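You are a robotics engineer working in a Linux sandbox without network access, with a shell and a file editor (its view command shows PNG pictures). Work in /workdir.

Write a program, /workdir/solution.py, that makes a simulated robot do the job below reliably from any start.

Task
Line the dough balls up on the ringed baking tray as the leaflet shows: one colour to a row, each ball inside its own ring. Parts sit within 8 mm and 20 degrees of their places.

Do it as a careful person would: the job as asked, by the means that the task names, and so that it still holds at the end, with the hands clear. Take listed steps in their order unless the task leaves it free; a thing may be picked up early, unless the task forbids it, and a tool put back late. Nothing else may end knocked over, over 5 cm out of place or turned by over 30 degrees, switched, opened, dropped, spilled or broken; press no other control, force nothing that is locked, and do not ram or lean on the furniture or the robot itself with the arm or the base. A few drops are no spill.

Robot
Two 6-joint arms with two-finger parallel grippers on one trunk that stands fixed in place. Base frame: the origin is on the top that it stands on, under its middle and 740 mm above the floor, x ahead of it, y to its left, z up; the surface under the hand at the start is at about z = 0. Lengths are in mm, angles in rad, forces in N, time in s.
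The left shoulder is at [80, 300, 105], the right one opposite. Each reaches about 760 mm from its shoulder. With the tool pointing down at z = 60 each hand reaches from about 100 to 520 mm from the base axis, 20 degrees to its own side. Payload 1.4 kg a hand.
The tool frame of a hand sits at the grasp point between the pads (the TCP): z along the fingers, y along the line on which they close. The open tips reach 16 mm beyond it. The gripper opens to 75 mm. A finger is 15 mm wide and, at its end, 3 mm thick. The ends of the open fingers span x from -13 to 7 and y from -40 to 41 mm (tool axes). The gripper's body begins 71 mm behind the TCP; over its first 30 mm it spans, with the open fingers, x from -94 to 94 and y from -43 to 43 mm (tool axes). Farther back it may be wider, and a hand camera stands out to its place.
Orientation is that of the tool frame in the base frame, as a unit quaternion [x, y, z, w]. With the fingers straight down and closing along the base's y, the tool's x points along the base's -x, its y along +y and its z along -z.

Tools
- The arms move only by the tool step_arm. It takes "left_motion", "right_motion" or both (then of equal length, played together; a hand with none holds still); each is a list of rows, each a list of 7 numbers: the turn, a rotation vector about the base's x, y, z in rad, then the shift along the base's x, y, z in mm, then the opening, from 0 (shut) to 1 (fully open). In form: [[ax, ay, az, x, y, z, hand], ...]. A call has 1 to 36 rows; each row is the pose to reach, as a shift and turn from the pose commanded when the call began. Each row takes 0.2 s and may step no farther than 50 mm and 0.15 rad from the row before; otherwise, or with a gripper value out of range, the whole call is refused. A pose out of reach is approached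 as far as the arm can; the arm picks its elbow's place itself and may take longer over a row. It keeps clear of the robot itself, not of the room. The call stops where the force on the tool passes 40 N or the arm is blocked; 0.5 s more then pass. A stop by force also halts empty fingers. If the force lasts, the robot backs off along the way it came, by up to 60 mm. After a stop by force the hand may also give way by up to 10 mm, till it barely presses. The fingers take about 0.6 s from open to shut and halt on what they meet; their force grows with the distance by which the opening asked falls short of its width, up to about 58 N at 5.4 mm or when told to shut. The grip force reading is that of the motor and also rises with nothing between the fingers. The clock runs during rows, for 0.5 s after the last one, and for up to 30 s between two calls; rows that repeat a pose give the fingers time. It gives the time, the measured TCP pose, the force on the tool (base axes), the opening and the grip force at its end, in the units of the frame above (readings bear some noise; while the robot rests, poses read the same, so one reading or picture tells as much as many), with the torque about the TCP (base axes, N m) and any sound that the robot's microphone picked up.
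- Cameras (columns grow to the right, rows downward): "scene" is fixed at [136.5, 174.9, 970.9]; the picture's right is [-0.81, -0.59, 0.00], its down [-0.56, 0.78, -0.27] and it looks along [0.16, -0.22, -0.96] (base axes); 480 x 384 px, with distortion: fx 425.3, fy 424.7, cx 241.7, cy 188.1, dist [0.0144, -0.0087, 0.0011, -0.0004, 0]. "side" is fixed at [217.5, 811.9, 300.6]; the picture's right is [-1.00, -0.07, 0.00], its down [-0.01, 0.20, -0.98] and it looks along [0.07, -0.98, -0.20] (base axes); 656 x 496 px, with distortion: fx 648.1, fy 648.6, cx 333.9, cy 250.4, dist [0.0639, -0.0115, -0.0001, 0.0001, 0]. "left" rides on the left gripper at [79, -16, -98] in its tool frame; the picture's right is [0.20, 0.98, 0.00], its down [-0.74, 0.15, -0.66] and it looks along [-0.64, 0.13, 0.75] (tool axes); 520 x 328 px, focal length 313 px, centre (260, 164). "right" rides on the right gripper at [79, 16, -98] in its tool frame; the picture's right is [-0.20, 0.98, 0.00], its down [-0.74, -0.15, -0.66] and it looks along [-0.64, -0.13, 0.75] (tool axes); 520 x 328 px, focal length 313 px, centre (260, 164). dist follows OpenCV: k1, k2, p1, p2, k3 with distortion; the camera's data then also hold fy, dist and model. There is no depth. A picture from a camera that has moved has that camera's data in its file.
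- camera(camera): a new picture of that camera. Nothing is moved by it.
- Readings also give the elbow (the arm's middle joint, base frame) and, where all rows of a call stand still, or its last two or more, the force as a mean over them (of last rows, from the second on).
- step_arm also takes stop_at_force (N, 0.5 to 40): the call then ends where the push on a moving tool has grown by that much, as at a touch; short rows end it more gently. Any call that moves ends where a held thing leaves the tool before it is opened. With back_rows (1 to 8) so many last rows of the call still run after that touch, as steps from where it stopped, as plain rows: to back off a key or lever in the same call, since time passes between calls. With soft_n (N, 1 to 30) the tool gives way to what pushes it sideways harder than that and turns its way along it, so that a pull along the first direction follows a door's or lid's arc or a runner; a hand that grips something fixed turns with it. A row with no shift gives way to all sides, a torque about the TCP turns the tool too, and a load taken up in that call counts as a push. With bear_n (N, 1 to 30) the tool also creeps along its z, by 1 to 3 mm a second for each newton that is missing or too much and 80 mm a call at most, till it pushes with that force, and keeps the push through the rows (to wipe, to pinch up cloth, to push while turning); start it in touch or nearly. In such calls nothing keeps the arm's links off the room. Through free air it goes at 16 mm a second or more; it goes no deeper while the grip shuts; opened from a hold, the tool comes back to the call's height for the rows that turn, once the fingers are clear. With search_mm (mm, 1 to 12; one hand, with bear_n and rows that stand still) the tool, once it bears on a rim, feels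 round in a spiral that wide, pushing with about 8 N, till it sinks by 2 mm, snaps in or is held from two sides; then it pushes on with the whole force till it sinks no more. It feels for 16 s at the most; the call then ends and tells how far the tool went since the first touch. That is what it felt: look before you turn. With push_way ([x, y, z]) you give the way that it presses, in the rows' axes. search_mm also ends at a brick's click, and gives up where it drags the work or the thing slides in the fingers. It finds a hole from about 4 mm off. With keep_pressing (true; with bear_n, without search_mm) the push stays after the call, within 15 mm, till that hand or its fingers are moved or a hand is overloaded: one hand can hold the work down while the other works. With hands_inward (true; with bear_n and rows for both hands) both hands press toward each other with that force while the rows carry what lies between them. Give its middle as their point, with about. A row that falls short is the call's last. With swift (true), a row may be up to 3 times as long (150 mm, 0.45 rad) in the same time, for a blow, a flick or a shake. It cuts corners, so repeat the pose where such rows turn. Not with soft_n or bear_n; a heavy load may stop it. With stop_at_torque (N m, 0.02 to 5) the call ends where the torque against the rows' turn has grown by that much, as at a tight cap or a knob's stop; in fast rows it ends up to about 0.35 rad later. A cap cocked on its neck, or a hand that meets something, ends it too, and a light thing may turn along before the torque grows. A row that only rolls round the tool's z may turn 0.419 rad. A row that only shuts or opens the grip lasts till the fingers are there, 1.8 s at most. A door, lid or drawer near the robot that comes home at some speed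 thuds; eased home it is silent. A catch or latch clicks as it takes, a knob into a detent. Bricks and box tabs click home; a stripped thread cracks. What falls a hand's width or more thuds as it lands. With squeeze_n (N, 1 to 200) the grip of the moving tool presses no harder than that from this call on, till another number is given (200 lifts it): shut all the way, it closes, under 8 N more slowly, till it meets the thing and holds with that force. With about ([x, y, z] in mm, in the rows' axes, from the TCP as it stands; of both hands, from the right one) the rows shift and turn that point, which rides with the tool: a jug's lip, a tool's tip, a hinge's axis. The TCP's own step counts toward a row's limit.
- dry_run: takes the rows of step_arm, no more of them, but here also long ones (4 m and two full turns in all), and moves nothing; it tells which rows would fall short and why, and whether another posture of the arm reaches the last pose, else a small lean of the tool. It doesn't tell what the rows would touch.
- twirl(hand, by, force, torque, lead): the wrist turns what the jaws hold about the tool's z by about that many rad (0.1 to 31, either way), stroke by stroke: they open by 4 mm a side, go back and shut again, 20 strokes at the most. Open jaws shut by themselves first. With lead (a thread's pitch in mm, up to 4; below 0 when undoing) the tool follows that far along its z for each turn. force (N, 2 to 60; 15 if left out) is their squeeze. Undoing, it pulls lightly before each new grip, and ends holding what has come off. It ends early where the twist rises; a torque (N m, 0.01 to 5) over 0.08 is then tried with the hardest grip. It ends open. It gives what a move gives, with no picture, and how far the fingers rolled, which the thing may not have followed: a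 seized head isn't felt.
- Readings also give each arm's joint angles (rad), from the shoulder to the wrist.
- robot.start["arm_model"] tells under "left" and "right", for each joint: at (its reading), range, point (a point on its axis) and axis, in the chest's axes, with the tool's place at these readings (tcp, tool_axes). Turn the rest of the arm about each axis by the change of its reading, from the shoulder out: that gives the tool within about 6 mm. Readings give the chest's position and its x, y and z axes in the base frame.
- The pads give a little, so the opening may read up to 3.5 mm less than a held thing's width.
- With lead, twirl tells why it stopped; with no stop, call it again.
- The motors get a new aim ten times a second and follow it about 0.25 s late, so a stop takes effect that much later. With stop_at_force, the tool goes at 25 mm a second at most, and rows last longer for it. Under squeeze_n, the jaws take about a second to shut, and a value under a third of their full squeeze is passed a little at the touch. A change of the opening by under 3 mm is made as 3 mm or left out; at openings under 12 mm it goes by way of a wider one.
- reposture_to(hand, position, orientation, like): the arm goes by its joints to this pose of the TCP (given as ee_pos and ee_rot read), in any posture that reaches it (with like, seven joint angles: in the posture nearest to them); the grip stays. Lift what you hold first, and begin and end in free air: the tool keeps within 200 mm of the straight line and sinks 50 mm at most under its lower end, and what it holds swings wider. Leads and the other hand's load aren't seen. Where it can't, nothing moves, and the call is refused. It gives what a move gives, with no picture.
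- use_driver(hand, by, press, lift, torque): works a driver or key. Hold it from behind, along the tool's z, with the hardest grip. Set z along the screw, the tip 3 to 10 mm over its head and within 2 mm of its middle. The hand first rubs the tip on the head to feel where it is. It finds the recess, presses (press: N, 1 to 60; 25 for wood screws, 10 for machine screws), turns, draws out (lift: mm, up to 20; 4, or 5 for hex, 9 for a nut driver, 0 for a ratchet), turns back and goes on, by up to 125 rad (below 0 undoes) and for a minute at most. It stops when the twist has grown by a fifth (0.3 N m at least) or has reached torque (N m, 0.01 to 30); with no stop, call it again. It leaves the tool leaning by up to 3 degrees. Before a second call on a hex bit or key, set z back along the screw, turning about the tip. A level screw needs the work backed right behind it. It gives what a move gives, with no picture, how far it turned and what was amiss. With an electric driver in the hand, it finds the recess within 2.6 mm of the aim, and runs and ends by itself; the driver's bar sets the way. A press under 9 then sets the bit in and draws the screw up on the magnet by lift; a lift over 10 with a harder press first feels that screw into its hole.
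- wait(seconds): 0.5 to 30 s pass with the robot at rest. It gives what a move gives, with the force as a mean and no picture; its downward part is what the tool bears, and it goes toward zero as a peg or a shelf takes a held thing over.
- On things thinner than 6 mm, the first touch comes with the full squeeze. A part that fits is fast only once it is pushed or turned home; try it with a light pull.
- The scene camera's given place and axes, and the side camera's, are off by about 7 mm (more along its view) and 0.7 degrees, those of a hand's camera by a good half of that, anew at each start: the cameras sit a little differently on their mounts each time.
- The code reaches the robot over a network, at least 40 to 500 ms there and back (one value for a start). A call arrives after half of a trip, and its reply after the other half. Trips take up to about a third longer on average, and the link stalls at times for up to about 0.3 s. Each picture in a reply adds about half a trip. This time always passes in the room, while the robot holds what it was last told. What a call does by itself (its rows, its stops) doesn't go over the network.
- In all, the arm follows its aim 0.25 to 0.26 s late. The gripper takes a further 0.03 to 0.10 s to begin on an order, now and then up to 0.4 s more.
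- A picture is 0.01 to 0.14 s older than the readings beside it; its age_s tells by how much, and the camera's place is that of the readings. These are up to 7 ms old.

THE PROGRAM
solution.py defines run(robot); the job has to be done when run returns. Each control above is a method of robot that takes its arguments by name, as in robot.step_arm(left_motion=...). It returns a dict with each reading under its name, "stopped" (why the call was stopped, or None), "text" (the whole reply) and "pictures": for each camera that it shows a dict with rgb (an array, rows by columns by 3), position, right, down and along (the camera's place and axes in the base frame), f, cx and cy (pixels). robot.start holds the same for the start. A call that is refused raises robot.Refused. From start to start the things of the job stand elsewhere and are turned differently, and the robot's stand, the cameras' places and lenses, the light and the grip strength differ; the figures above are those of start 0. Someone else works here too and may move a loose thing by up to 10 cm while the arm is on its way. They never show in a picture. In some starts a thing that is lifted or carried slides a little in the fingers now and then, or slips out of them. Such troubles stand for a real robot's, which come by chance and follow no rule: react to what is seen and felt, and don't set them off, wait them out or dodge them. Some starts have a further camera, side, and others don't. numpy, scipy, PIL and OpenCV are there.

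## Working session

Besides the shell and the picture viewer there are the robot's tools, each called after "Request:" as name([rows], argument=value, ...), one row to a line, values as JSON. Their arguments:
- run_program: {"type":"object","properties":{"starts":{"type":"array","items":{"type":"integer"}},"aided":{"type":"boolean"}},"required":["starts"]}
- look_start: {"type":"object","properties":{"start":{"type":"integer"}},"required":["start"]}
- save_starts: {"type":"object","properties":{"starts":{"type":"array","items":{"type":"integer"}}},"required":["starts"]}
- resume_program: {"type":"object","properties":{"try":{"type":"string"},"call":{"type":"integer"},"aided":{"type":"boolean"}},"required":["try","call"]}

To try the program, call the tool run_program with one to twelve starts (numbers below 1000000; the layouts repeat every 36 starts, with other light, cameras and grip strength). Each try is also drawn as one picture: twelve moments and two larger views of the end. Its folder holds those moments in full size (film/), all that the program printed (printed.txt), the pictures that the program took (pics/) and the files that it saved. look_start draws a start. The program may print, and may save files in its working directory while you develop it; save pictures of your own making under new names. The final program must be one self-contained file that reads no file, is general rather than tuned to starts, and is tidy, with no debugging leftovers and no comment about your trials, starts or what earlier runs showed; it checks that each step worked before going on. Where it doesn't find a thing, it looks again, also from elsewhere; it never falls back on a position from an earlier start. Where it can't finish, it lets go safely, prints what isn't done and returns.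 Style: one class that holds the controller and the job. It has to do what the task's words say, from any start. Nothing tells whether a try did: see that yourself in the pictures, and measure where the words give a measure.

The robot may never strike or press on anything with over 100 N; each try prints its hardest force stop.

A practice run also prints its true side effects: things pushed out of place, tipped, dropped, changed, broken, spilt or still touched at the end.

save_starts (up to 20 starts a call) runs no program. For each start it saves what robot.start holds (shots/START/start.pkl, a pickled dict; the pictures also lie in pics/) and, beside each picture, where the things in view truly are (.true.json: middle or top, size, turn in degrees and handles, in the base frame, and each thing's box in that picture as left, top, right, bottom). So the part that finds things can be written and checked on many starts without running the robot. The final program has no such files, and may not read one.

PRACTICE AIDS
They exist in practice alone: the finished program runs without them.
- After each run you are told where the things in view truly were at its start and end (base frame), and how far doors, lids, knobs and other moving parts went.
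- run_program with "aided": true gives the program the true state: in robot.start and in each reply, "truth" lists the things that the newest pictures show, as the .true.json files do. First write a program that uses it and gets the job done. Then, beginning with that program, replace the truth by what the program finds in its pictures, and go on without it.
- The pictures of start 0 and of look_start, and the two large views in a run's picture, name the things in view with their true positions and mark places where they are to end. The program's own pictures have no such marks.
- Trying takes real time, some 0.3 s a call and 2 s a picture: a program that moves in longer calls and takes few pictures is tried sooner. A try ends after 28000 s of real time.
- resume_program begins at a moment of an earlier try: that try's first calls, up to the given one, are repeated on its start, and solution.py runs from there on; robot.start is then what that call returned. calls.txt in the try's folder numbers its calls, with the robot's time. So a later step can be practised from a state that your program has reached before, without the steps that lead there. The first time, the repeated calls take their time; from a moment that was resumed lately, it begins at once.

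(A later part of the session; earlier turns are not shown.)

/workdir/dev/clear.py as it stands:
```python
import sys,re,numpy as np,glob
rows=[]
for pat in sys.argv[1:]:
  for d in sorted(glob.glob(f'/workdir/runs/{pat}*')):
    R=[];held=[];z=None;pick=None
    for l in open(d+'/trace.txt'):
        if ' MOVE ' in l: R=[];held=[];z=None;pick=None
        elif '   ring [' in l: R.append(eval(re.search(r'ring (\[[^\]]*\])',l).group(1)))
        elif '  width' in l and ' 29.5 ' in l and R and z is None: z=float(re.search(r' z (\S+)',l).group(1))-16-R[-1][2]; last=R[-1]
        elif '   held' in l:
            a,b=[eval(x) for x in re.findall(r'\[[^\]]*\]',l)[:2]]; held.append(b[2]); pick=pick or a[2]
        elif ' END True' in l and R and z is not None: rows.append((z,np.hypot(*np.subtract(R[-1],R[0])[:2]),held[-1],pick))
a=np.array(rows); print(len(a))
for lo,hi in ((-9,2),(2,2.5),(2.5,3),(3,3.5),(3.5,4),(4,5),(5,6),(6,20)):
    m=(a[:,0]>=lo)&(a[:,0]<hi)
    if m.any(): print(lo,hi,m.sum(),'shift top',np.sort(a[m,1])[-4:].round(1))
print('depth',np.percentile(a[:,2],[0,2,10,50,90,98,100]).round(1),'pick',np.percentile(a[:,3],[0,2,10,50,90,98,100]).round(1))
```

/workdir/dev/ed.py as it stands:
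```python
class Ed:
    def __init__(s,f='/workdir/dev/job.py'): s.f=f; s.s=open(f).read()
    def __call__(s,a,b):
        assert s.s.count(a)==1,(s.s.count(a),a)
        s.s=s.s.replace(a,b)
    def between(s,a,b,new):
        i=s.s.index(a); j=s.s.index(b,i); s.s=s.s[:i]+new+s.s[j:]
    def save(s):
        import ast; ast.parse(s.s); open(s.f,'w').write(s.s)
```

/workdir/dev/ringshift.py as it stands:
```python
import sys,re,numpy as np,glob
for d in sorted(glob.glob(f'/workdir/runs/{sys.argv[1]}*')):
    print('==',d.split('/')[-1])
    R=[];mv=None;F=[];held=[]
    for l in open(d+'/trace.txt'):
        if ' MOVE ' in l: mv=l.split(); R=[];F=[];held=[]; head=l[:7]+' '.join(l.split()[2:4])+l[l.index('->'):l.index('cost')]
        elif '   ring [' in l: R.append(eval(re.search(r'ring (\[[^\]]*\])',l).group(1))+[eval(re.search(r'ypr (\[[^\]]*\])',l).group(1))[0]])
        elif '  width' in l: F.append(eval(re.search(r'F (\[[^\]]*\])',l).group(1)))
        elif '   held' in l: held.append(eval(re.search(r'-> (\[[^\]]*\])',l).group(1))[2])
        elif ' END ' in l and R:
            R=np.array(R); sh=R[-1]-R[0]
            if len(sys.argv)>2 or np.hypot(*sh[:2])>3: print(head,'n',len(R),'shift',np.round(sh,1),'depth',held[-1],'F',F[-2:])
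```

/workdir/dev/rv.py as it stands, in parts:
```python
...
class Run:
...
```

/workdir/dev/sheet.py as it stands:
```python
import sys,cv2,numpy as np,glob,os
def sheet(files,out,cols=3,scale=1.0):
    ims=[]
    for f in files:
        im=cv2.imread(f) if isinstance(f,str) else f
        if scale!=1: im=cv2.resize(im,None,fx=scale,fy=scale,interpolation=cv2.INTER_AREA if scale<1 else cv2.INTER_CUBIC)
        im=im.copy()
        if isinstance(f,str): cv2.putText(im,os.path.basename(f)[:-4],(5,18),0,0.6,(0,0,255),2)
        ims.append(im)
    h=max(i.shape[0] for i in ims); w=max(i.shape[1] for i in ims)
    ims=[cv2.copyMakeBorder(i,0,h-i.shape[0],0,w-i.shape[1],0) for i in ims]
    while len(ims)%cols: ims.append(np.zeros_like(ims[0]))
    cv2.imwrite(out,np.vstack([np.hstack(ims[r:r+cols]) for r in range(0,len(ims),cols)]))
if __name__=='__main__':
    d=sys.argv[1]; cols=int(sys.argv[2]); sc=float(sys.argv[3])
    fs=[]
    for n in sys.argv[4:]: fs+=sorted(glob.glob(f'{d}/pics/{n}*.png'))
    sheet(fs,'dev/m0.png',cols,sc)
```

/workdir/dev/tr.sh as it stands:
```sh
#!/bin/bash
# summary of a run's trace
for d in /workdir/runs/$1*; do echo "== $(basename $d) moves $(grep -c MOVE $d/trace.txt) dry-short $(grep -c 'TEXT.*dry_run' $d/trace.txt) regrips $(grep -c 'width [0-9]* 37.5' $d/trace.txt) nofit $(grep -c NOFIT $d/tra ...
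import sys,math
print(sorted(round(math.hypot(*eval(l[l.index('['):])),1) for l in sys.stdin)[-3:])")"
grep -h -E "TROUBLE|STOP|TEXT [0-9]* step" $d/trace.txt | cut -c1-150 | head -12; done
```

```bash
cd /workdir && dev/tr.sh 032; python3 dev/clear.py 032; python3 dev/ringshift.py 032 | grep -v == | cut -c1-150; python3 dev/tilt.py 032 | grep -v "post 0" | cut -c1-160; python3 dev/gap.py 032; python3 dev/dev.py 032 | tail -12 | cut -c1-200
```

```text
== 032_start37 moves 21 dry-short 0 regrips 0 nofit 0 worstdev [3.0, 3.5, 4.4]
== 032_start42 moves 15 dry-short 0 regrips 2 nofit 0 worstdev [1.9, 1.9, 2.2]
== 032_start45 moves 19 dry-short 0 regrips 2 nofit 0 worstdev [2.1, 2.3, 2.7]
== 032_start51 moves 15 dry-short 0 regrips 0 nofit 0 worstdev [1.1, 1.3, 1.3]
== 032_start53 moves 15 dry-short 0 regrips 8 nofit 0 worstdev [2.8, 3.2, 3.3]
== 032_start62 moves 24 dry-short 0 regrips 0 nofit 0 worstdev [2.6, 3.4, 3.9]
96
2.5 3 1 shift top [3.4]
3 3.5 4 shift top [0.3 0.6 0.9 1.2]
3.5 4 7 shift top [0.7 0.7 2.2 2.2]
4 5 31 shift top [1.3 1.4 1.5 1.6]
5 6 25 shift top [1.1 1.2 1.2 2.1]
6 20 28 shift top [1.2 1.3 1.4 2. ]
depth [ 5.8  6.5  7.2  8.7 10.  11.3 11.6] pick [ 7.9  8.   8.7  9.7 11.  11.6 11.9]
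 117.0 left yellow-> [396.6, 600.7] r 451.4 [0.0, -105.0] ring 4  n 4 shift [3.2 1.2 1.5 0.3] depth 8.5 F [[1.4, 2.2, 2.2], [1.4, 2.0, 4.0]]
/workdir/runs/032_start37
/workdir/runs/032_start42
/workdir/runs/032_start45
/workdir/runs/032_start51
/workdir/runs/032_start53
/workdir/runs/032_start62
032_start37 left 16 true-est 1.2 sd 1.3 depth 8.7 (grip 9.9) sink -0.5 true [0, 0, 0, 1, 1, 1, 1, 1, 1, 1, 2, 2, 2, 3, 3, 5]
032_start37 right 5 true-est nan sd nan depth 8.4 (grip 9.5) sink -0.6 true [0, 0, 1, 1, 1]
032_start42 left 15 true-est 0.8 sd 0.7 depth 9.4 (grip 10.0) sink -0.8 true [0, 0, 0, 0, 1, 1, 1, 1, 1, 1, 1, 2, 2, 2, 3]
032_start45 left 4 true-est -0.5 sd 0.6 depth 8.8 (grip 10.5) sink -0.7 true [0, 0, 0, 1]
032_start45 right 15 true-est -0.2 sd 0.5 depth 8.2 (grip 9.5) sink -1.3 true [0, 0, 0, 0, 0, 0, 0, 1, 1, 1, 1, 1, 2, 2, 2]
032_start51 left 15 true-est 0.3 sd 0.5 depth 8.8 (grip 9.8) sink -0.6 true [0, 0, 0, 0, 0, 0, 0, 1, 1, 1, 1, 1, 1, 2, 2]
032_start53 left 15 true-est 0.1 sd 0.9 depth 8.4 (grip 9.6) sink -0.5 true [0, 0, 0, 0, 0, 0, 0, 0, 0, 0, 1, 1, 2, 2, 3]
032_start62 left 13 true-est 0.9 sd 1.3 depth 8.5 (grip 9.7) sink -0.5 true [0, 0, 0, 0, 0, 1, 2, 2, 2, 2, 3, 3, 3]
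032_start62 right 11 true-est 0.8 sd 0.3 depth 8.7 (grip 10.2) sink -0.5 true [0, 0, 0, 0, 0, 0, 0, 0, 1, 1, 2]
   362 left brown measured [-1.7 -4.1] true [-1.83 -3.27] moved [ 0.  0. -5.] [-2.4, -4.6, 0.4] 0.86 own 0.78/0.78 found 4.8 vis 3.4
032_start37 mean measured/true/diff [1.95 1.55 0.85] max [4.44 3.74 1.34]
032_start42 mean measured/true/diff [1.32 3.09 2.57] max [2.22 4.56 3.86]
032_start45 mean measured/true/diff [1.51 1.52 0.9 ] max [2.66 3.91 1.79]
032_start51 mean measured/true/diff [0.75 1.32 0.93] max [1.34 2.82 1.58]
032_start53 mean measured/true/diff [1.86 2.1  0.75] max [3.26 3.87 1.29]
032_start62 mean measured/true/diff [1.89 2.   0.75] max [3.86 4.63 1.31]/workdir/dev/gap.py:19: RuntimeWarning: Mean of empty slice
  if len(a): print(d[-11:],'left' if h else 'right',len(a),'true-est %.1f sd %.1f'%(np.nanmean(a[:,2]-a[:,1]),np.nanstd(a[:,2]-a[:,1])),'depth %.1f (grip %.1f) sink %.1f'%(a[:,3].mean(),a[:,4].mean(),a[:,5].mean()),'true',np.sort(a[:,2]).round().astype(int).tolist())
numpy/lib/_nanfunctions_impl.py:2015: RuntimeWarning: Degrees of freedom <= 0 for slice.
  var = nanvar(a, axis=axis, dtype=dtype, out=out, ddof=ddof,
```

```bash
cd /workdir && sed -n '/117.0 MOVE/,/END/p' runs/032_start42/trace.txt | cut -c1-150 | tail -14; python3 - <<'E'
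import sys; sys.path.insert(0,'dev')
from rv import *
R=Run('032_start42')
import re
blk=open(R.d+'/trace.txt').read().split(' MOVE ')[3]
n=int(re.search(r'width (\d+) 29.5',blk)[1])
for k in range(n-3,n+5):
    l=R.by[k]; r=l[3]
    print(k,l[1],r.get('t'),r.get('left_ee_pos'),np.round(l[2].get('left_motion',[[0]*7])[-1][3:],2),r.get('left_grip_width'))
E
```

```text
 142.1    held [-0.9, 0.0, 9.0] -> [-0.9, 0.4, 8.4] raw [-2.2, 0.6, 10.1] 0.80
 142.1    local [7.4, -4.3, 2.6] prior [7.4, -4.3, 2.6]
 142.1    ring [404.9, 597.2, 6.2] ypr [-1.5, 0.4, 3.8] own 1.00/1.00 found 7.1 vis 6.0 score 3.5
 142.1    miss 81 [0.6, -0.1, -42.5] at [403.5, 597.0, 70.1] aim-read [0.5, -0.7, -0.1]
 145.1    held [-0.9, 0.4, 8.4] -> [-0.9, 0.3, 8.2] raw [-1.9, 0.5, 9.5] 0.88
 145.1    ring [404.9, 594.9, 5.9] ypr [-1.7, 0.3, 3.8] own 0.12/0.12 found 4.9 vis 3.7 score 0.0
 145.1    miss 83 [1.2, -0.2, -13.7] at [403.3, 594.7, 41.2] aim-read [1.3, 1.5, -1.7]
 147.6    held [-0.9, 0.3, 8.2] -> [-0.9, 0.2, 8.5] raw [-0.3, 0.1, 7.8] 0.83
 147.6    ring [404.7, 593.8, 5.8] ypr [-1.8, 0.3, 3.8] own 0.00/0.00 found 4.0 vis 3.5 score 0.0
 149.7   width 85 29.5 29.4 N 0.0 z 24.6 F [1.4, 2.2, 2.2] fix [7.6, -15.5, -2.2]
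 151.2   width 85 46.0 46.3 N 0.1 z 25.0 F [1.4, 2.0, 4.0] fix [7.6, -15.5, -2.2]
 153.7    ball raw-prior [2.4, 6.1, 2.0] 0.94 tool [-2.1, -6.5, 48.3]
 153.7    ring [408.1, 598.4, 7.7] ypr [-1.2, 0.4, 3.9] own 0.05/0.30 found 7.1 vis 5.7 score 0.0
 153.7   END True dev [-1.1, 1.5]
82 step_arm 145.1 [403.3, 594.7, 41.2] [  0.59  -0.1  -30.52   0.35] 25.4
83 camera None None [0 0 0 0] None
84 step_arm 147.6 [404.9, 595.8, 27.0] [  1.19  -0.21 -13.74   0.35] 25.4
85 camera None None [0 0 0 0] None
86 step_arm 149.7 [404.8, 595.2, 24.6] [0.   0.   0.   0.39] 29.4
87 step_arm 151.2 [404.1, 593.3, 25.0] [0.   0.   0.   0.61] 46.3
88 step_arm 153.7 [403.6, 592.9, 67.7] [-2.28 -1.95 44.26  0.61] 46.4
89 camera None None [0 0 0 0] None
```

```bash
cd /workdir && cat > dev/q.py <<'E'
import sys; sys.path.insert(0,'/workdir/dev')
from ed import Ed
rep=Ed()
rep('''        except (RuntimeError, self.robot.Refused) as trouble:
            print(f"Cannot go on: {trouble}.")
''','''        except Exception as trouble:
            print(f"Cannot go on: {trouble}.")
''')
rep('''        except RuntimeError as trouble:
            print(f"Looking again: {trouble}.")
''','''        except (RuntimeError, self.robot.Refused) as trouble:
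            print(f"Looking again: {trouble}.")
''')
rep.save()
E
python3 dev/q.py; cp dev/job.py solution.py; cp dev/job.py dev/job_v5.py; grep -n -E "open\(|pickle|truth|debug|start [0-9]" solution.py; awk 'length>120' solution.py | wc -l; md5sum solution.py
```

```text
0
b4bbe176b7f658b032335062c67ff268  solution.py
```

Request:
run_program(starts=[1003,2014,3025,4036,5047,6058,7069,8080,9091,10102,11113,12124])

```text
start 1003: the program ran to its end; ended at 648 s after 511 calls; force stops 0; side effects: none; picture: runs/033_start1003/film.png
truly, at the start (base frame, mm): ringed baking tray middle [315.0, 348.0, 14.0], turned 96.0 degrees; chilled dough ball middle [211.0, -108.0, 16.0], turned 8.0 degrees; chilled dough ball middle [305.0, -14.0, 16.0], turned 105.0 degrees; chilled dough ball middle [286.0, -150.0, 16.0], turned 152.0 degrees; chilled dough ball middle [341.0, -130.0, 16.0], turned -116.0 degrees; chilled dough ball middle [264.0, -91.0, 16.0], turned -70.0 degrees; chilled dough ball middle [421.0, -169.0, 16.0], turned 18.0 degrees; chilled dough ball middle [324.0, -71.0, 16.0], turned -139.0 degrees; chilled dough ball middle [363.0, -187.0, 16.0], turned -89.0 degrees; chilled dough ball middle [243.0, -33.0, 16.0], turned -151.0 degrees; chilled dough ball middle [249.0, -227.0, 16.0], turned -89.0 degrees; chilled dough ball middle [233.0, -170.0, 16.0], turned -67.0 degrees; chilled dough ball middle [308.0, -209.0, 16.0], turned -47.0 degrees; chilled dough ball middle [378.0, -52.0, 16.0], turned 3.0 degrees; chilled dough ball middle [191.0, -50.0, 16.0], turned -164.0 degrees; chilled dough ball middle [357.0, 7.0, 16.0], turned -24.0 degrees
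truly, at the end (base frame, mm): ringed baking tray middle [315.0, 348.0, 14.0], turned 96.0 degrees; chilled dough ball middle [381.0, 303.0, 16.0], turned 154.0 degrees; chilled dough ball middle [370.0, 405.0, 16.0], turned 174.0 degrees; chilled dough ball middle [366.0, 457.0, 16.0], turned -109.0 degrees; chilled dough ball middle [385.0, 249.0, 16.0], turned -21.0 degrees; chilled dough ball middle [376.0, 354.0, 16.0], turned 112.0 degrees; chilled dough ball middle [306.0, 450.0, 16.0], turned 136.0 degrees; chilled dough ball middle [321.0, 296.0, 16.0], turned 6.0 degrees; chilled dough ball middle [317.0, 347.0, 16.0], turned 53.0 degrees; chilled dough ball middle [311.0, 400.0, 16.0], turned -67.0 degrees; chilled dough ball middle [328.0, 244.0, 16.0], turned 18.0 degrees; chilled dough ball middle [265.0, 239.0, 16.0], turned -33.0 degrees; chilled dough ball middle [247.0, 443.0, 16.0], turned 109.0 degrees; chilled dough ball middle [256.0, 340.0, 16.0], turned -6.0 degrees; chilled dough ball middle [252.0, 392.0, 16.0], turned -68.0 degrees; chilled dough ball middle [259.0, 290.0, 16.0], turned 52.0 degrees
Done: each ball lies in a ring of its colour's row.

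start 2014: the program ran to its end; ended at 1107 s after 740 calls; force stops 0; side effects: none; picture: runs/033_start2014/film.png
truly, at the start (base frame, mm): ringed baking tray middle [328.0, 231.0, 14.0], turned 112.0 degrees; chilled dough ball middle [257.0, -120.0, 16.0], turned -33.0 degrees; chilled dough ball middle [389.0, -112.0, 16.0], turned 64.0 degrees; chilled dough ball middle [285.0, -201.0, 16.0], turned 110.0 degrees; chilled dough ball middle [339.0, -223.0, 16.0], turned -157.0 degrees; chilled dough ball middle [308.0, -142.0, 16.0], turned -112.0 degrees; chilled dough ball middle [374.0, -304.0, 16.0], turned -23.0 degrees; chilled dough ball middle [365.0, -167.0, 16.0], turned 180.0 degrees; chilled dough ball middle [318.0, -280.0, 16.0], turned -130.0 degrees; chilled dough ball middle [330.0, -85.0, 16.0], turned 167.0 degrees; chilled dough ball middle [207.0, -234.0, 16.0], turned -131.0 degrees; chilled dough ball middle [232.0, -181.0, 16.0], turned -109.0 degrees; chilled dough ball middle [262.0, -260.0, 16.0], turned -89.0 degrees; chilled dough ball middle [419.0, -189.0, 16.0], turned -39.0 degrees; chilled dough ball middle [279.0, -63.0, 16.0], turned 155.0 degrees; chilled dough ball middle [442.0, -130.0, 16.0], turned -65.0 degrees
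truly, at the end (base frame, mm): ringed baking tray middle [328.0, 231.0, 14.0], turned 112.0 degrees; chilled dough ball middle [384.0, 255.0, 16.0], turned -67.0 degrees; chilled dough ball middle [344.0, 350.0, 16.0], turned 145.0 degrees; chilled dough ball middle [423.0, 159.0, 16.0], turned -4.0 degrees; chilled dough ball middle [365.0, 302.0, 16.0], turned -150.0 degrees; chilled dough ball middle [404.0, 206.0, 16.0], turned 20.0 degrees; chilled dough ball middle [289.0, 327.0, 16.0], turned 106.0 degrees; chilled dough ball middle [327.0, 233.0, 16.0], turned -56.0 degrees; chilled dough ball middle [368.0, 135.0, 16.0], turned 4.0 degrees; chilled dough ball middle [348.0, 182.0, 16.0], turned 121.0 degrees; chilled dough ball middle [311.0, 279.0, 16.0], turned -114.0 degrees; chilled dough ball middle [271.0, 209.0, 16.0], turned -27.0 degrees; chilled dough ball middle [310.0, 115.0, 16.0], turned -113.0 degrees; chilled dough ball middle [292.0, 162.0, 16.0], turned 99.0 degrees; chilled dough ball middle [253.0, 257.0, 16.0], turned 111.0 degrees; chilled dough ball middle [231.0, 304.0, 16.0], turned 56.0 degrees
Done: each ball lies in a ring of its colour's row.

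start 3025: the program ran to its end; ended at 649 s after 474 calls; force stops 0; side effects: none; picture: runs/033_start3025/film.png
truly, at the start (base frame, mm): ringed baking tray middle [302.0, 364.0, 14.0], turned -107.0 degrees; chilled dough ball middle [197.0, -72.0, 16.0], turned -5.0 degrees; chilled dough ball middle [310.0, -3.0, 16.0], turned 91.0 degrees; chilled dough ball middle [259.0, -131.0, 16.0], turned 138.0 degrees; chilled dough ball middle [317.0, -125.0, 16.0], turned -130.0 degrees; chilled dough ball middle [252.0, -68.0, 16.0], turned -84.0 degrees; chilled dough ball middle [386.0, -181.0, 16.0], turned 4.0 degrees; chilled dough ball middle [314.0, -63.0, 16.0], turned -153.0 degrees; chilled dough ball middle [325.0, -186.0, 16.0], turned -103.0 degrees; chilled dough ball middle [245.0, -7.0, 16.0], turned -165.0 degrees; chilled dough ball middle [205.0, -197.0, 16.0], turned -103.0 degrees; chilled dough ball middle [203.0, -138.0, 16.0], turned -81.0 degrees; chilled dough ball middle [266.0, -193.0, 16.0], turned -61.0 degrees; chilled dough ball middle [372.0, -58.0, 16.0], turned -11.0 degrees; chilled dough ball middle [190.0, -12.0, 16.0], turned -178.0 degrees; chilled dough ball middle [366.0, 5.0, 16.0], turned -38.0 degrees
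truly, at the end (base frame, mm): ringed baking tray middle [302.0, 364.0, 14.0], turned -107.0 degrees; chilled dough ball middle [346.0, 297.0, 16.0], turned 82.0 degrees; chilled dough ball middle [375.0, 395.0, 16.0], turned 154.0 degrees; chilled dough ball middle [389.0, 445.0, 16.0], turned 155.0 degrees; chilled dough ball middle [329.0, 248.0, 16.0], turned -5.0 degrees; chilled dough ball middle [360.0, 346.0, 16.0], turned -29.0 degrees; chilled dough ball middle [272.0, 264.0, 16.0], turned 130.0 degrees; chilled dough ball middle [285.0, 314.0, 16.0], turned -20.0 degrees; chilled dough ball middle [333.0, 463.0, 16.0], turned 56.0 degrees; chilled dough ball middle [317.0, 413.0, 16.0], turned -83.0 degrees; chilled dough ball middle [302.0, 364.0, 16.0], turned -20.0 degrees; chilled dough ball middle [275.0, 479.0, 16.0], turned -41.0 degrees; chilled dough ball middle [214.0, 279.0, 16.0], turned 78.0 degrees; chilled dough ball middle [230.0, 330.0, 16.0], turned -22.0 degrees; chilled dough ball middle [259.0, 431.0, 16.0], turned -82.0 degrees; chilled dough ball middle [245.0, 381.0, 16.0], turned 122.0 degrees
Done: each ball lies in a ring of its colour's row.

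start 4036: the program ran to its end; ended at 867 s after 676 calls; force stops 0; side effects: none; picture: runs/033_start4036/film.png
truly, at the start (base frame, mm): ringed baking tray middle [307.0, 231.0, 14.0], turned -31.0 degrees; chilled dough ball middle [197.0, -138.0, 16.0], turned -13.0 degrees; chilled dough ball middle [318.0, -85.0, 16.0], turned 84.0 degrees; chilled dough ball middle [251.0, -204.0, 16.0], turned 131.0 degrees; chilled dough ball middle [309.0, -206.0, 16.0], turned -137.0 degrees; chilled dough ball middle [252.0, -141.0, 16.0], turned -91.0 degrees; chilled dough ball middle [370.0, -271.0, 16.0], turned -3.0 degrees; chilled dough ball middle [315.0, -145.0, 16.0], turned -160.0 degrees; chilled dough ball middle [309.0, -267.0, 16.0], turned -110.0 degrees; chilled dough ball middle [254.0, -80.0, 16.0], turned -173.0 degrees; chilled dough ball middle [189.0, -263.0, 16.0], turned -111.0 degrees; chilled dough ball middle [194.0, -204.0, 16.0], turned -89.0 degrees; chilled dough ball middle [250.0, -267.0, 16.0], turned -69.0 degrees; chilled dough ball middle [372.0, -147.0, 16.0], turned -19.0 degrees; chilled dough ball middle [198.0, -77.0, 16.0], turned 175.0 degrees; chilled dough ball middle [374.0, -84.0, 16.0], turned -45.0 degrees
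truly, at the end (base frame, mm): ringed baking tray middle [307.0, 231.0, 14.0], turned -31.0 degrees; chilled dough ball middle [382.0, 255.0, 16.0], turned 143.0 degrees; chilled dough ball middle [427.0, 227.0, 16.0], turned -139.0 degrees; chilled dough ball middle [295.0, 310.0, 16.0], turned -126.0 degrees; chilled dough ball middle [338.0, 281.0, 16.0], turned -15.0 degrees; chilled dough ball middle [249.0, 334.0, 16.0], turned 54.0 degrees; chilled dough ball middle [262.0, 258.0, 16.0], turned 11.0 degrees; chilled dough ball middle [350.0, 204.0, 16.0], turned -79.0 degrees; chilled dough ball middle [396.0, 177.0, 16.0], turned 65.0 degrees; chilled dough ball middle [306.0, 232.0, 16.0], turned -107.0 degrees; chilled dough ball middle [218.0, 286.0, 16.0], turned -100.0 degrees; chilled dough ball middle [362.0, 126.0, 16.0], turned 69.0 degrees; chilled dough ball middle [232.0, 208.0, 16.0], turned -113.0 degrees; chilled dough ball middle [318.0, 153.0, 16.0], turned 57.0 degrees; chilled dough ball middle [276.0, 179.0, 16.0], turned -144.0 degrees; chilled dough ball middle [187.0, 235.0, 16.0], turned -57.0 degrees
Done: each ball lies in a ring of its colour's row.

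start 5047: the program ran to its end; ended at 513 s after 378 calls; force stops 0; side effects: none; picture: runs/033_start5047/film.png
truly, at the start (base frame, mm): ringed baking tray middle [288.0, 423.0, 14.0], turned -101.0 degrees; chilled dough ball middle [182.0, 86.0, 16.0], turned -31.0 degrees; chilled dough ball middle [314.0, 98.0, 16.0], turned 65.0 degrees; chilled dough ball middle [213.0, 5.0, 16.0], turned 112.0 degrees; chilled dough ball middle [268.0, -15.0, 16.0], turned -156.0 degrees; chilled dough ball middle [234.0, 65.0, 16.0], turned -110.0 degrees; chilled dough ball middle [305.0, -95.0, 16.0], turned -22.0 degrees; chilled dough ball middle [292.0, 42.0, 16.0], turned -179.0 degrees; chilled dough ball middle [248.0, -72.0, 16.0], turned -129.0 degrees; chilled dough ball middle [255.0, 123.0, 16.0], turned 169.0 degrees; chilled dough ball middle [136.0, -30.0, 16.0], turned -129.0 degrees; chilled dough ball middle [159.0, 24.0, 16.0], turned -107.0 degrees; chilled dough ball middle [192.0, -54.0, 16.0], turned -87.0 degrees; chilled dough ball middle [346.0, 22.0, 16.0], turned -37.0 degrees; chilled dough ball middle [203.0, 143.0, 16.0], turned 157.0 degrees; chilled dough ball middle [368.0, 81.0, 16.0], turned -64.0 degrees
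truly, at the end (base frame, mm): ringed baking tray middle [288.0, 423.0, 14.0], turned -101.0 degrees; chilled dough ball middle [340.0, 362.0, 16.0], turned 47.0 degrees; chilled dough ball middle [368.0, 516.0, 16.0], turned 163.0 degrees; chilled dough ball middle [359.0, 464.0, 16.0], turned -153.0 degrees; chilled dough ball middle [329.0, 312.0, 16.0], turned -73.0 degrees; chilled dough ball middle [348.0, 412.0, 16.0], turned -30.0 degrees; chilled dough ball middle [269.0, 321.0, 16.0], turned -23.0 degrees; chilled dough ball middle [299.0, 475.0, 16.0], turned -88.0 degrees; chilled dough ball middle [310.0, 528.0, 16.0], turned -74.0 degrees; chilled dough ball middle [280.0, 373.0, 16.0], turned -126.0 degrees; chilled dough ball middle [289.0, 424.0, 16.0], turned -17.0 degrees; chilled dough ball middle [241.0, 486.0, 16.0], turned 18.0 degrees; chilled dough ball middle [220.0, 384.0, 16.0], turned 7.0 degrees; chilled dough ball middle [211.0, 333.0, 16.0], turned 14.0 degrees; chilled dough ball middle [250.0, 537.0, 16.0], turned -96.0 degrees; chilled dough ball middle [231.0, 437.0, 16.0], turned 15.0 degrees
Done: each ball lies in a ring of its colour's row.

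start 6058: the program ran to its end; ended at 536 s after 380 calls; force stops 0; side effects: none; picture: runs/033_start6058/film.png
truly, at the start (base frame, mm): ringed baking tray middle [298.0, 417.0, 14.0], turned 177.0 degrees; chilled dough ball middle [223.0, 55.0, 16.0], turned -41.0 degrees; chilled dough ball middle [355.0, 45.0, 16.0], turned 56.0 degrees; chilled dough ball middle [240.0, -29.0, 16.0], turned 102.0 degrees; chilled dough ball middle [290.0, -58.0, 16.0], turned -165.0 degrees; chilled dough ball middle [270.0, 26.0, 16.0], turned -119.0 degrees; chilled dough ball middle [313.0, -144.0, 16.0], turned -31.0 degrees; chilled dough ball middle [324.0, -7.0, 16.0], turned 172.0 degrees; chilled dough ball middle [261.0, -112.0, 16.0], turned -138.0 degrees; chilled dough ball middle [300.0, 80.0, 16.0], turned 159.0 degrees; chilled dough ball middle [157.0, -51.0, 16.0], turned -139.0 degrees; chilled dough ball middle [190.0, -2.0, 16.0], turned -117.0 degrees; chilled dough ball middle [209.0, -84.0, 16.0], turned -97.0 degrees; chilled dough ball middle [374.0, -35.0, 16.0], turned -47.0 degrees; chilled dough ball middle [253.0, 108.0, 16.0], turned 147.0 degrees; chilled dough ball middle [405.0, 19.0, 16.0], turned -73.0 degrees
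truly, at the end (base frame, mm): ringed baking tray middle [298.0, 417.0, 14.0], turned 177.0 degrees; chilled dough ball middle [300.0, 480.0, 16.0], turned 53.0 degrees; chilled dough ball middle [404.0, 473.0, 16.0], turned 123.0 degrees; chilled dough ball middle [353.0, 476.0, 16.0], turned -165.0 degrees; chilled dough ball middle [197.0, 484.0, 16.0], turned 1.0 degrees; chilled dough ball middle [248.0, 482.0, 16.0], turned -21.0 degrees; chilled dough ball middle [193.0, 424.0, 16.0], turned 100.0 degrees; chilled dough ball middle [350.0, 417.0, 16.0], turned -117.0 degrees; chilled dough ball middle [401.0, 414.0, 16.0], turned 179.0 degrees; chilled dough ball middle [245.0, 421.0, 16.0], turned -124.0 degrees; chilled dough ball middle [297.0, 419.0, 16.0], turned -39.0 degrees; chilled dough ball middle [295.0, 358.0, 16.0], turned -36.0 degrees; chilled dough ball middle [244.0, 362.0, 16.0], turned -65.0 degrees; chilled dough ball middle [189.0, 363.0, 16.0], turned 73.0 degrees; chilled dough ball middle [346.0, 356.0, 16.0], turned -158.0 degrees; chilled dough ball middle [398.0, 354.0, 16.0], turned 67.0 degrees
Done: each ball lies in a ring of its colour's row.

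start 7069: the program ran to its end; ended at 494 s after 348 calls; force stops 0; side effects: none; picture: runs/033_start7069/film.png
truly, at the start (base frame, mm): ringed baking tray middle [254.0, 538.0, 14.0], turned 72.0 degrees; chilled dough ball middle [253.0, 187.0, 16.0], turned -17.0 degrees; chilled dough ball middle [378.0, 231.0, 16.0], turned 80.0 degrees; chilled dough ball middle [302.0, 117.0, 16.0], turned 126.0 degrees; chilled dough ball middle [360.0, 110.0, 16.0], turned -141.0 degrees; chilled dough ball middle [307.0, 179.0, 16.0], turned -96.0 degrees; chilled dough ball middle [415.0, 41.0, 16.0], turned -7.0 degrees; chilled dough ball middle [370.0, 171.0, 16.0], turned -164.0 degrees; chilled dough ball middle [355.0, 50.0, 16.0], turned -114.0 degrees; chilled dough ball middle [313.0, 241.0, 16.0], turned -177.0 degrees; chilled dough ball middle [236.0, 63.0, 16.0], turned -115.0 degrees; chilled dough ball middle [245.0, 121.0, 16.0], turned -93.0 degrees; chilled dough ball middle [296.0, 54.0, 16.0], turned -73.0 degrees; chilled dough ball middle [427.0, 165.0, 16.0], turned -23.0 degrees; chilled dough ball middle [259.0, 247.0, 16.0], turned 171.0 degrees; chilled dough ball middle [434.0, 228.0, 16.0], turned -49.0 degrees
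truly, at the end (base frame, mm): ringed baking tray middle [254.0, 538.0, 14.0], turned 72.0 degrees; chilled dough ball middle [279.0, 421.0, 16.0], turned 42.0 degrees; chilled dough ball middle [344.0, 619.0, 16.0], turned 141.0 degrees; chilled dough ball middle [312.0, 520.0, 16.0], turned -156.0 degrees; chilled dough ball middle [296.0, 470.0, 16.0], turned -73.0 degrees; chilled dough ball middle [327.0, 569.0, 16.0], turned -24.0 degrees; chilled dough ball middle [286.0, 637.0, 16.0], turned 85.0 degrees; chilled dough ball middle [254.0, 539.0, 16.0], turned -91.0 degrees; chilled dough ball middle [222.0, 437.0, 16.0], turned -31.0 degrees; chilled dough ball middle [239.0, 490.0, 16.0], turned -117.0 degrees; chilled dough ball middle [270.0, 588.0, 16.0], turned -7.0 degrees; chilled dough ball middle [213.0, 607.0, 16.0], turned 14.0 degrees; chilled dough ball middle [228.0, 655.0, 16.0], turned 19.0 degrees; chilled dough ball middle [165.0, 456.0, 16.0], turned 56.0 degrees; chilled dough ball middle [181.0, 507.0, 16.0], turned -114.0 degrees; chilled dough ball middle [196.0, 555.0, 16.0], turned 23.0 degrees
Done: each ball lies in a ring of its colour's row.

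start 8080: the program ran to its end; ended at 686 s after 509 calls; force stops 0; side effects: none; picture: runs/033_start8080/film.png
truly, at the start (base frame, mm): ringed baking tray middle [344.0, 321.0, 14.0], turned 70.0 degrees; chilled dough ball middle [236.0, -17.0, 16.0], turned -35.0 degrees; chilled dough ball middle [369.0, -14.0, 16.0], turned 61.0 degrees; chilled dough ball middle [261.0, -99.0, 16.0], turned 108.0 degrees; chilled dough ball middle [314.0, -123.0, 16.0], turned -159.0 degrees; chilled dough ball middle [286.0, -41.0, 16.0], turned -114.0 degrees; chilled dough ball middle [346.0, -206.0, 16.0], turned -25.0 degrees; chilled dough ball middle [343.0, -68.0, 16.0], turned 177.0 degrees; chilled dough ball middle [291.0, -179.0, 16.0], turned -133.0 degrees; chilled dough ball middle [311.0, 15.0, 16.0], turned 165.0 degrees; chilled dough ball middle [182.0, -129.0, 16.0], turned -133.0 degrees; chilled dough ball middle [209.0, -77.0, 16.0], turned -111.0 degrees; chilled dough ball middle [236.0, -157.0, 16.0], turned -91.0 degrees; chilled dough ball middle [395.0, -92.0, 16.0], turned -41.0 degrees; chilled dough ball middle [261.0, 39.0, 16.0], turned 153.0 degrees; chilled dough ball middle [421.0, -34.0, 16.0], turned -67.0 degrees
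truly, at the end (base frame, mm): ringed baking tray middle [344.0, 321.0, 14.0], turned 70.0 degrees; chilled dough ball middle [418.0, 348.0, 16.0], turned 31.0 degrees; chilled dough ball middle [401.0, 300.0, 16.0], turned -178.0 degrees; chilled dough ball middle [436.0, 398.0, 16.0], turned 130.0 degrees; chilled dough ball middle [366.0, 205.0, 16.0], turned -36.0 degrees; chilled dough ball middle [383.0, 252.0, 16.0], turned -65.0 degrees; chilled dough ball middle [307.0, 224.0, 16.0], turned 84.0 degrees; chilled dough ball middle [344.0, 321.0, 16.0], turned -35.0 degrees; chilled dough ball middle [378.0, 419.0, 16.0], turned 13.0 degrees; chilled dough ball middle [363.0, 370.0, 16.0], turned -135.0 degrees; chilled dough ball middle [326.0, 274.0, 16.0], turned -157.0 degrees; chilled dough ball middle [289.0, 343.0, 16.0], turned 3.0 degrees; chilled dough ball middle [270.0, 294.0, 16.0], turned -11.0 degrees; chilled dough ball middle [324.0, 439.0, 16.0], turned 84.0 degrees; chilled dough ball middle [306.0, 391.0, 16.0], turned -137.0 degrees; chilled dough ball middle [251.0, 244.0, 16.0], turned -39.0 degrees
Done: each ball lies in a ring of its colour's row.

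start 9091: the program ran to its end; ended at 704 s after 564 calls; force stops 0; side effects: none; picture: runs/033_start9091/film.png
truly, at the start (base frame, mm): ringed baking tray middle [305.0, 176.0, 14.0], turned -79.0 degrees; chilled dough ball middle [234.0, -174.0, 16.0], turned -5.0 degrees; chilled dough ball middle [347.0, -104.0, 16.0], turned 92.0 degrees; chilled dough ball middle [298.0, -232.0, 16.0], turned 139.0 degrees; chilled dough ball middle [355.0, -225.0, 16.0], turned -129.0 degrees; chilled dough ball middle [289.0, -169.0, 16.0], turned -83.0 degrees; chilled dough ball middle [424.0, -281.0, 16.0], turned 5.0 degrees; chilled dough ball middle [352.0, -164.0, 16.0], turned -152.0 degrees; chilled dough ball middle [364.0, -286.0, 16.0], turned -102.0 degrees; chilled dough ball middle [282.0, -108.0, 16.0], turned -165.0 degrees; chilled dough ball middle [244.0, -298.0, 16.0], turned -102.0 degrees; chilled dough ball middle [241.0, -239.0, 16.0], turned -80.0 degrees; chilled dough ball middle [305.0, -294.0, 16.0], turned -61.0 degrees; chilled dough ball middle [409.0, -158.0, 16.0], turned -11.0 degrees; chilled dough ball middle [227.0, -113.0, 16.0], turned -177.0 degrees; chilled dough ball middle [402.0, -95.0, 16.0], turned -37.0 degrees
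truly, at the end (base frame, mm): ringed baking tray middle [304.0, 176.0, 14.0], turned -79.0 degrees; chilled dough ball middle [354.0, 237.0, 16.0], turned -37.0 degrees; chilled dough ball middle [345.0, 287.0, 16.0], turned 145.0 degrees; chilled dough ball middle [373.0, 134.0, 16.0], turned -93.0 degrees; chilled dough ball middle [383.0, 84.0, 16.0], turned 173.0 degrees; chilled dough ball middle [363.0, 187.0, 16.0], turned -25.0 degrees; chilled dough ball middle [325.0, 75.0, 16.0], turned 133.0 degrees; chilled dough ball middle [305.0, 174.0, 16.0], turned -96.0 degrees; chilled dough ball middle [295.0, 226.0, 16.0], turned -124.0 degrees; chilled dough ball middle [286.0, 277.0, 16.0], turned -39.0 degrees; chilled dough ball middle [315.0, 126.0, 16.0], turned -136.0 degrees; chilled dough ball middle [256.0, 114.0, 16.0], turned -127.0 degrees; chilled dough ball middle [235.0, 215.0, 16.0], turned -3.0 degrees; chilled dough ball middle [225.0, 267.0, 16.0], turned 21.0 degrees; chilled dough ball middle [245.0, 166.0, 16.0], turned -53.0 degrees; chilled dough ball middle [265.0, 62.0, 16.0], turned -7.0 degrees
Done: each ball lies in a ring of its colour's row.

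start 10102: the program ran to its end; ended at 562 s after 346 calls; force stops 0; side effects: none; picture: runs/033_start10102/film.png
truly, at the start (base frame, mm): ringed baking tray middle [350.0, 367.0, 14.0], turned -100.0 degrees; chilled dough ball middle [174.0, 59.0, 16.0], turned -18.0 degrees; chilled dough ball middle [300.0, 102.0, 16.0], turned 79.0 degrees; chilled dough ball middle [223.0, -12.0, 16.0], turned 126.0 degrees; chilled dough ball middle [280.0, -18.0, 16.0], turned -142.0 degrees; chilled dough ball middle [229.0, 51.0, 16.0], turned -96.0 degrees; chilled dough ball middle [335.0, -88.0, 16.0], turned -8.0 degrees; chilled dough ball middle [291.0, 42.0, 16.0], turned -165.0 degrees; chilled dough ball middle [275.0, -79.0, 16.0], turned -115.0 degrees; chilled dough ball middle [236.0, 112.0, 16.0], turned -178.0 degrees; chilled dough ball middle [155.0, -64.0, 16.0], turned -115.0 degrees; chilled dough ball middle [166.0, -6.0, 16.0], turned -94.0 degrees; chilled dough ball middle [216.0, -74.0, 16.0], turned -74.0 degrees; chilled dough ball middle [348.0, 35.0, 16.0], turned -24.0 degrees; chilled dough ball middle [181.0, 120.0, 16.0], turned 170.0 degrees; chilled dough ball middle [356.0, 98.0, 16.0], turned -50.0 degrees
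truly, at the end (base frame, mm): ringed baking tray middle [350.0, 367.0, 14.0], turned -100.0 degrees; chilled dough ball middle [411.0, 357.0, 16.0], turned 57.0 degrees; chilled dough ball middle [400.0, 305.0, 16.0], turned 120.0 degrees; chilled dough ball middle [419.0, 409.0, 16.0], turned -154.0 degrees; chilled dough ball middle [391.0, 256.0, 16.0], turned -54.0 degrees; chilled dough ball middle [427.0, 461.0, 16.0], turned 22.0 degrees; chilled dough ball middle [333.0, 265.0, 16.0], turned -12.0 degrees; chilled dough ball middle [341.0, 316.0, 16.0], turned -112.0 degrees; chilled dough ball middle [370.0, 471.0, 16.0], turned -79.0 degrees; chilled dough ball middle [360.0, 420.0, 16.0], turned -108.0 degrees; chilled dough ball middle [348.0, 368.0, 16.0], turned -27.0 degrees; chilled dough ball middle [299.0, 429.0, 16.0], turned 7.0 degrees; chilled dough ball middle [273.0, 273.0, 16.0], turned -27.0 degrees; chilled dough ball middle [309.0, 480.0, 16.0], turned 58.0 degrees; chilled dough ball middle [281.0, 326.0, 16.0], turned -127.0 degrees; chilled dough ball middle [291.0, 378.0, 16.0], turned 6.0 degrees
Done: each ball lies in a ring of its colour's row.

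start 11113: the program ran to its end; ended at 909 s after 681 calls; force stops 0; side effects: none; picture: runs/033_start11113/film.png
truly, at the start (base frame, mm): ringed baking tray middle [301.0, 195.0, 14.0], turned -75.0 degrees; chilled dough ball middle [195.0, -216.0, 16.0], turned -4.0 degrees; chilled dough ball middle [307.0, -145.0, 16.0], turned 93.0 degrees; chilled dough ball middle [259.0, -273.0, 16.0], turned 139.0 degrees; chilled dough ball middle [317.0, -266.0, 16.0], turned -128.0 degrees; chilled dough ball middle [250.0, -211.0, 16.0], turned -83.0 degrees; chilled dough ball middle [387.0, -321.0, 16.0], turned 6.0 degrees; chilled dough ball middle [313.0, -205.0, 16.0], turned -151.0 degrees; chilled dough ball middle [326.0, -327.0, 16.0], turned -101.0 degrees; chilled dough ball middle [243.0, -150.0, 16.0], turned -164.0 degrees; chilled dough ball middle [206.0, -340.0, 16.0], turned -102.0 degrees; chilled dough ball middle [203.0, -281.0, 16.0], turned -80.0 degrees; chilled dough ball middle [268.0, -336.0, 16.0], turned -60.0 degrees; chilled dough ball middle [370.0, -198.0, 16.0], turned -10.0 degrees; chilled dough ball middle [188.0, -156.0, 16.0], turned -176.0 degrees; chilled dough ball middle [363.0, -135.0, 16.0], turned -36.0 degrees
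truly, at the end (base frame, mm): ringed baking tray middle [301.0, 195.0, 14.0], turned -75.0 degrees; chilled dough ball middle [332.0, 310.0, 16.0], turned 150.0 degrees; chilled dough ball middle [386.0, 111.0, 16.0], turned 159.0 degrees; chilled dough ball middle [372.0, 160.0, 16.0], turned 109.0 degrees; chilled dough ball middle [360.0, 210.0, 16.0], turned 28.0 degrees; chilled dough ball middle [345.0, 261.0, 16.0], turned -101.0 degrees; chilled dough ball middle [288.0, 245.0, 16.0], turned 160.0 degrees; chilled dough ball middle [329.0, 94.0, 16.0], turned 150.0 degrees; chilled dough ball middle [272.0, 296.0, 16.0], turned 28.0 degrees; chilled dough ball middle [304.0, 195.0, 16.0], turned -119.0 degrees; chilled dough ball middle [315.0, 146.0, 16.0], turned -82.0 degrees; chilled dough ball middle [271.0, 79.0, 16.0], turned 89.0 degrees; chilled dough ball middle [229.0, 231.0, 16.0], turned 88.0 degrees; chilled dough ball middle [242.0, 180.0, 16.0], turned 102.0 degrees; chilled dough ball middle [215.0, 282.0, 16.0], turned -91.0 degrees; chilled dough ball middle [256.0, 129.0, 16.0], turned -91.0 degrees
Done: each ball lies in a ring of its colour's row.

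start 12124: the program ran to its end; ended at 468 s after 351 calls; force stops 0; side effects: none; picture: runs/033_start12124/film.png
truly, at the start (base frame, mm): ringed baking tray middle [256.0, 527.0, 14.0], turned -152.0 degrees; chilled dough ball middle [225.0, 160.0, 16.0], turned 0.0 degrees; chilled dough ball middle [331.0, 239.0, 16.0], turned 97.0 degrees; chilled dough ball middle [293.0, 107.0, 16.0], turned 144.0 degrees; chilled dough ball middle [350.0, 119.0, 16.0], turned -124.0 degrees; chilled dough ball middle [279.0, 169.0, 16.0], turned -78.0 degrees; chilled dough ball middle [424.0, 70.0, 16.0], turned 10.0 degrees; chilled dough ball middle [341.0, 180.0, 16.0], turned -147.0 degrees; chilled dough ball middle [363.0, 59.0, 16.0], turned -97.0 degrees; chilled dough ball middle [267.0, 229.0, 16.0], turned -159.0 degrees; chilled dough ball middle [245.0, 37.0, 16.0], turned -97.0 degrees; chilled dough ball middle [237.0, 95.0, 16.0], turned -75.0 degrees; chilled dough ball middle [306.0, 46.0, 16.0], turned -56.0 degrees; chilled dough ball middle [398.0, 191.0, 16.0], turned -5.0 degrees; chilled dough ball middle [212.0, 219.0, 16.0], turned -172.0 degrees; chilled dough ball middle [385.0, 253.0, 16.0], turned -32.0 degrees
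truly, at the end (base frame, mm): ringed baking tray middle [254.0, 529.0, 14.0], turned -152.0 degrees; chilled dough ball middle [270.0, 608.0, 16.0], turned 100.0 degrees; chilled dough ball middle [316.0, 633.0, 16.0], turned 146.0 degrees; chilled dough ball middle [224.0, 584.0, 16.0], turned -114.0 degrees; chilled dough ball middle [133.0, 535.0, 16.0], turned -15.0 degrees; chilled dough ball middle [179.0, 559.0, 16.0], turned 22.0 degrees; chilled dough ball middle [346.0, 583.0, 16.0], turned 89.0 degrees; chilled dough ball middle [254.0, 531.0, 16.0], turned -71.0 degrees; chilled dough ball middle [299.0, 556.0, 16.0], turned -11.0 degrees; chilled dough ball middle [207.0, 507.0, 16.0], turned -84.0 degrees; chilled dough ball middle [162.0, 482.0, 16.0], turned 24.0 degrees; chilled dough ball middle [235.0, 454.0, 16.0], turned 18.0 degrees; chilled dough ball middle [372.0, 527.0, 16.0], turned 30.0 degrees; chilled dough ball middle [282.0, 476.0, 16.0], turned 54.0 degrees; chilled dough ball middle [190.0, 430.0, 16.0], turned -94.0 degrees; chilled dough ball middle [328.0, 502.0, 16.0], turned 14.0 degrees
Looking again: the green ball is no longer under the hand.
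Done: each ball lies in a ring of its colour's row.
```

```bash
cd /workdir && cat > dev/final.py <<'E'
import numpy as np
D={1003:"315 348 96 381 303 370 405 366 457 385 249 376 354 306 450 321 296 317 347 311 400 328 244 265 239 247 443 256 340 252 392 259 290",
2014:"328 231 112 384 255 344 350 423 159 365 302 404 206 289 327 327 233 368 135 348 182 311 279 271 209 310 115 292 162 253 257 231 304",
3025:"302 364 -107 346 297 375 395 389 445 329 248 360 346 272 264 285 314 333 463 317 413 302 364 275 479 214 279 230 330 259 431 245 381",
4036:"307 231 -31 382 255 427 227 295 310 338 281 249 334 262 258 350 204 396 177 306 232 218 286 362 126 232 208 318 153 276 179 187 235",
5047:"288 423 -101 340 362 368 516 359 464 329 312 348 412 269 321 299 475 310 528 280 373 289 424 241 486 220 384 211 333 250 537 231 437",
6058:"298 417 177 300 480 404 473 353 476 197 484 248 482 193 424 350 417 401 414 245 421 297 419 295 358 244 362 189 363 346 356 398 354",
7069:"254 538 72 279 421 344 619 312 520 296 470 327 569 286 637 254 539 222 437 239 490 270 588 213 607 228 655 165 456 181 507 196 555",
8080:"344 321 70 418 348 401 300 436 398 366 205 383 252 307 224 344 321 378 419 363 370 326 274 289 343 270 294 324 439 306 391 251 244",
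9091:"304 176 -79 354 237 345 287 373 134 383 84 363 187 325 75 305 174 295 226 286 277 315 126 256 114 235 215 225 267 245 166 265 62",
10102:"350 367 -100 411 357 400 305 419 409 391 256 427 461 333 265 341 316 370 471 360 420 348 368 299 429 273 273 309 480 281 326 291 378",
11113:"301 195 -75 332 310 386 111 372 160 360 210 345 261 288 245 329 94 272 296 304 195 315 146 271 79 229 231 242 180 215 282 256 129",
12124:"254 529 -152 270 608 316 633 224 584 133 535 179 559 346 583 254 531 299 556 207 507 162 482 235 454 372 527 282 476 190 430 328 502"}
def check(D):
  for s,t in D.items():
    v=np.array(t.split(),float); y=np.radians(v[2]); L=(v[3:].reshape(-1,2)-v[:2])@[[np.cos(y),-np.sin(y)],[np.sin(y),np.cos(y)]]
    G=np.round(L/[52,60]); d=np.linalg.norm(L-G*[52,60],axis=1)
    print(s,'rows',[set(r.astype(int).tolist()) for r in G[:,1].reshape(3,5)],'rings',len({tuple(g) for g in G}),'max %.1f mean %.1f'%(d.max(),d.mean()))
if __name__=='__main__': check(D)
E
python3 dev/final.py; grep -n scene runs/033_start12124/calls.txt | cut -c1-120; ls runs/033_start12124/pics | grep scene; head -5 runs/033_start12124/calls.txt | cut -c1-200
```

```text
1003 rows [{-1}, {0}, {1}] rings 15 max 3.3 mean 1.8
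2014 rows [{-1}, {0}, {1}] rings 15 max 3.2 mean 1.5
3025 rows [{1}, {0}, {-1}] rings 15 max 3.1 mean 1.2
4036 rows [{1}, {0}, {-1}] rings 15 max 3.2 mean 1.6
5047 rows [{1}, {0}, {-1}] rings 15 max 3.6 mean 2.1
6058 rows [{-1}, {0}, {1}] rings 15 max 3.3 mean 2.1
7069 rows [{-1}, {0}, {1}] rings 15 max 2.1 mean 1.0
8080 rows [{-1}, {0}, {1}] rings 15 max 2.5 mean 1.2
9091 rows [{1}, {0}, {-1}] rings 15 max 3.2 mean 1.5
10102 rows [{1}, {0}, {-1}] rings 15 max 2.5 mean 1.4
11113 rows [{1}, {0}, {-1}] rings 15 max 3.0 mean 1.3
12124 rows [{-1}, {0}, {1}] rings 15 max 5.2 mean 2.4
000_scene.json
000_scene.png
011_scene.json
011_scene.png
027_scene.json
027_scene.png
277_scene.json
277_scene.png
391_scene.json
391_scene.png
1 3.2 s step_arm
2 3.4 s camera
3 3.6 s camera
4 6.1 s step_arm
5 6.2 s camera
```

```bash
cd /workdir && ls runs/033_start12124/pics/*.png | awk -F/ '{print $NF}' | awk -F_ '$1>245 && $1<310' | tr '\n' ' '; python3 - <<'E'
import sys,glob,cv2; sys.path.insert(0,'dev')
from sheet import sheet
fs=sorted(glob.glob('runs/033_start12124/pics/*.png')); i=[k for k,f in enumerate(fs) if '277_scene' in f][0]
ims=[]
for f in fs[i-8:i+1]:
    im=cv2.imread(f)
    if 'scene' in f: im=cv2.resize(im,(520,416))[:328]
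    cv2.putText(im,f.split('/')[-1][:3],(5,20),0,.7,(0,0,255),2); ims.append(im)
sheet(ims,'dev/m0.png',3,0.9)
E
```

```text
249_left.png 253_left.png 255_left.png 257_left.png 260_left.png 265_left.png 267_left.png 269_left.png 274_left.png 277_scene.png 282_left.png 284_left.png 286_left.png 292_left.png 294_left.png 296_left.png 300_left.png 304_left.png 307_left.png 309_left.png 
```

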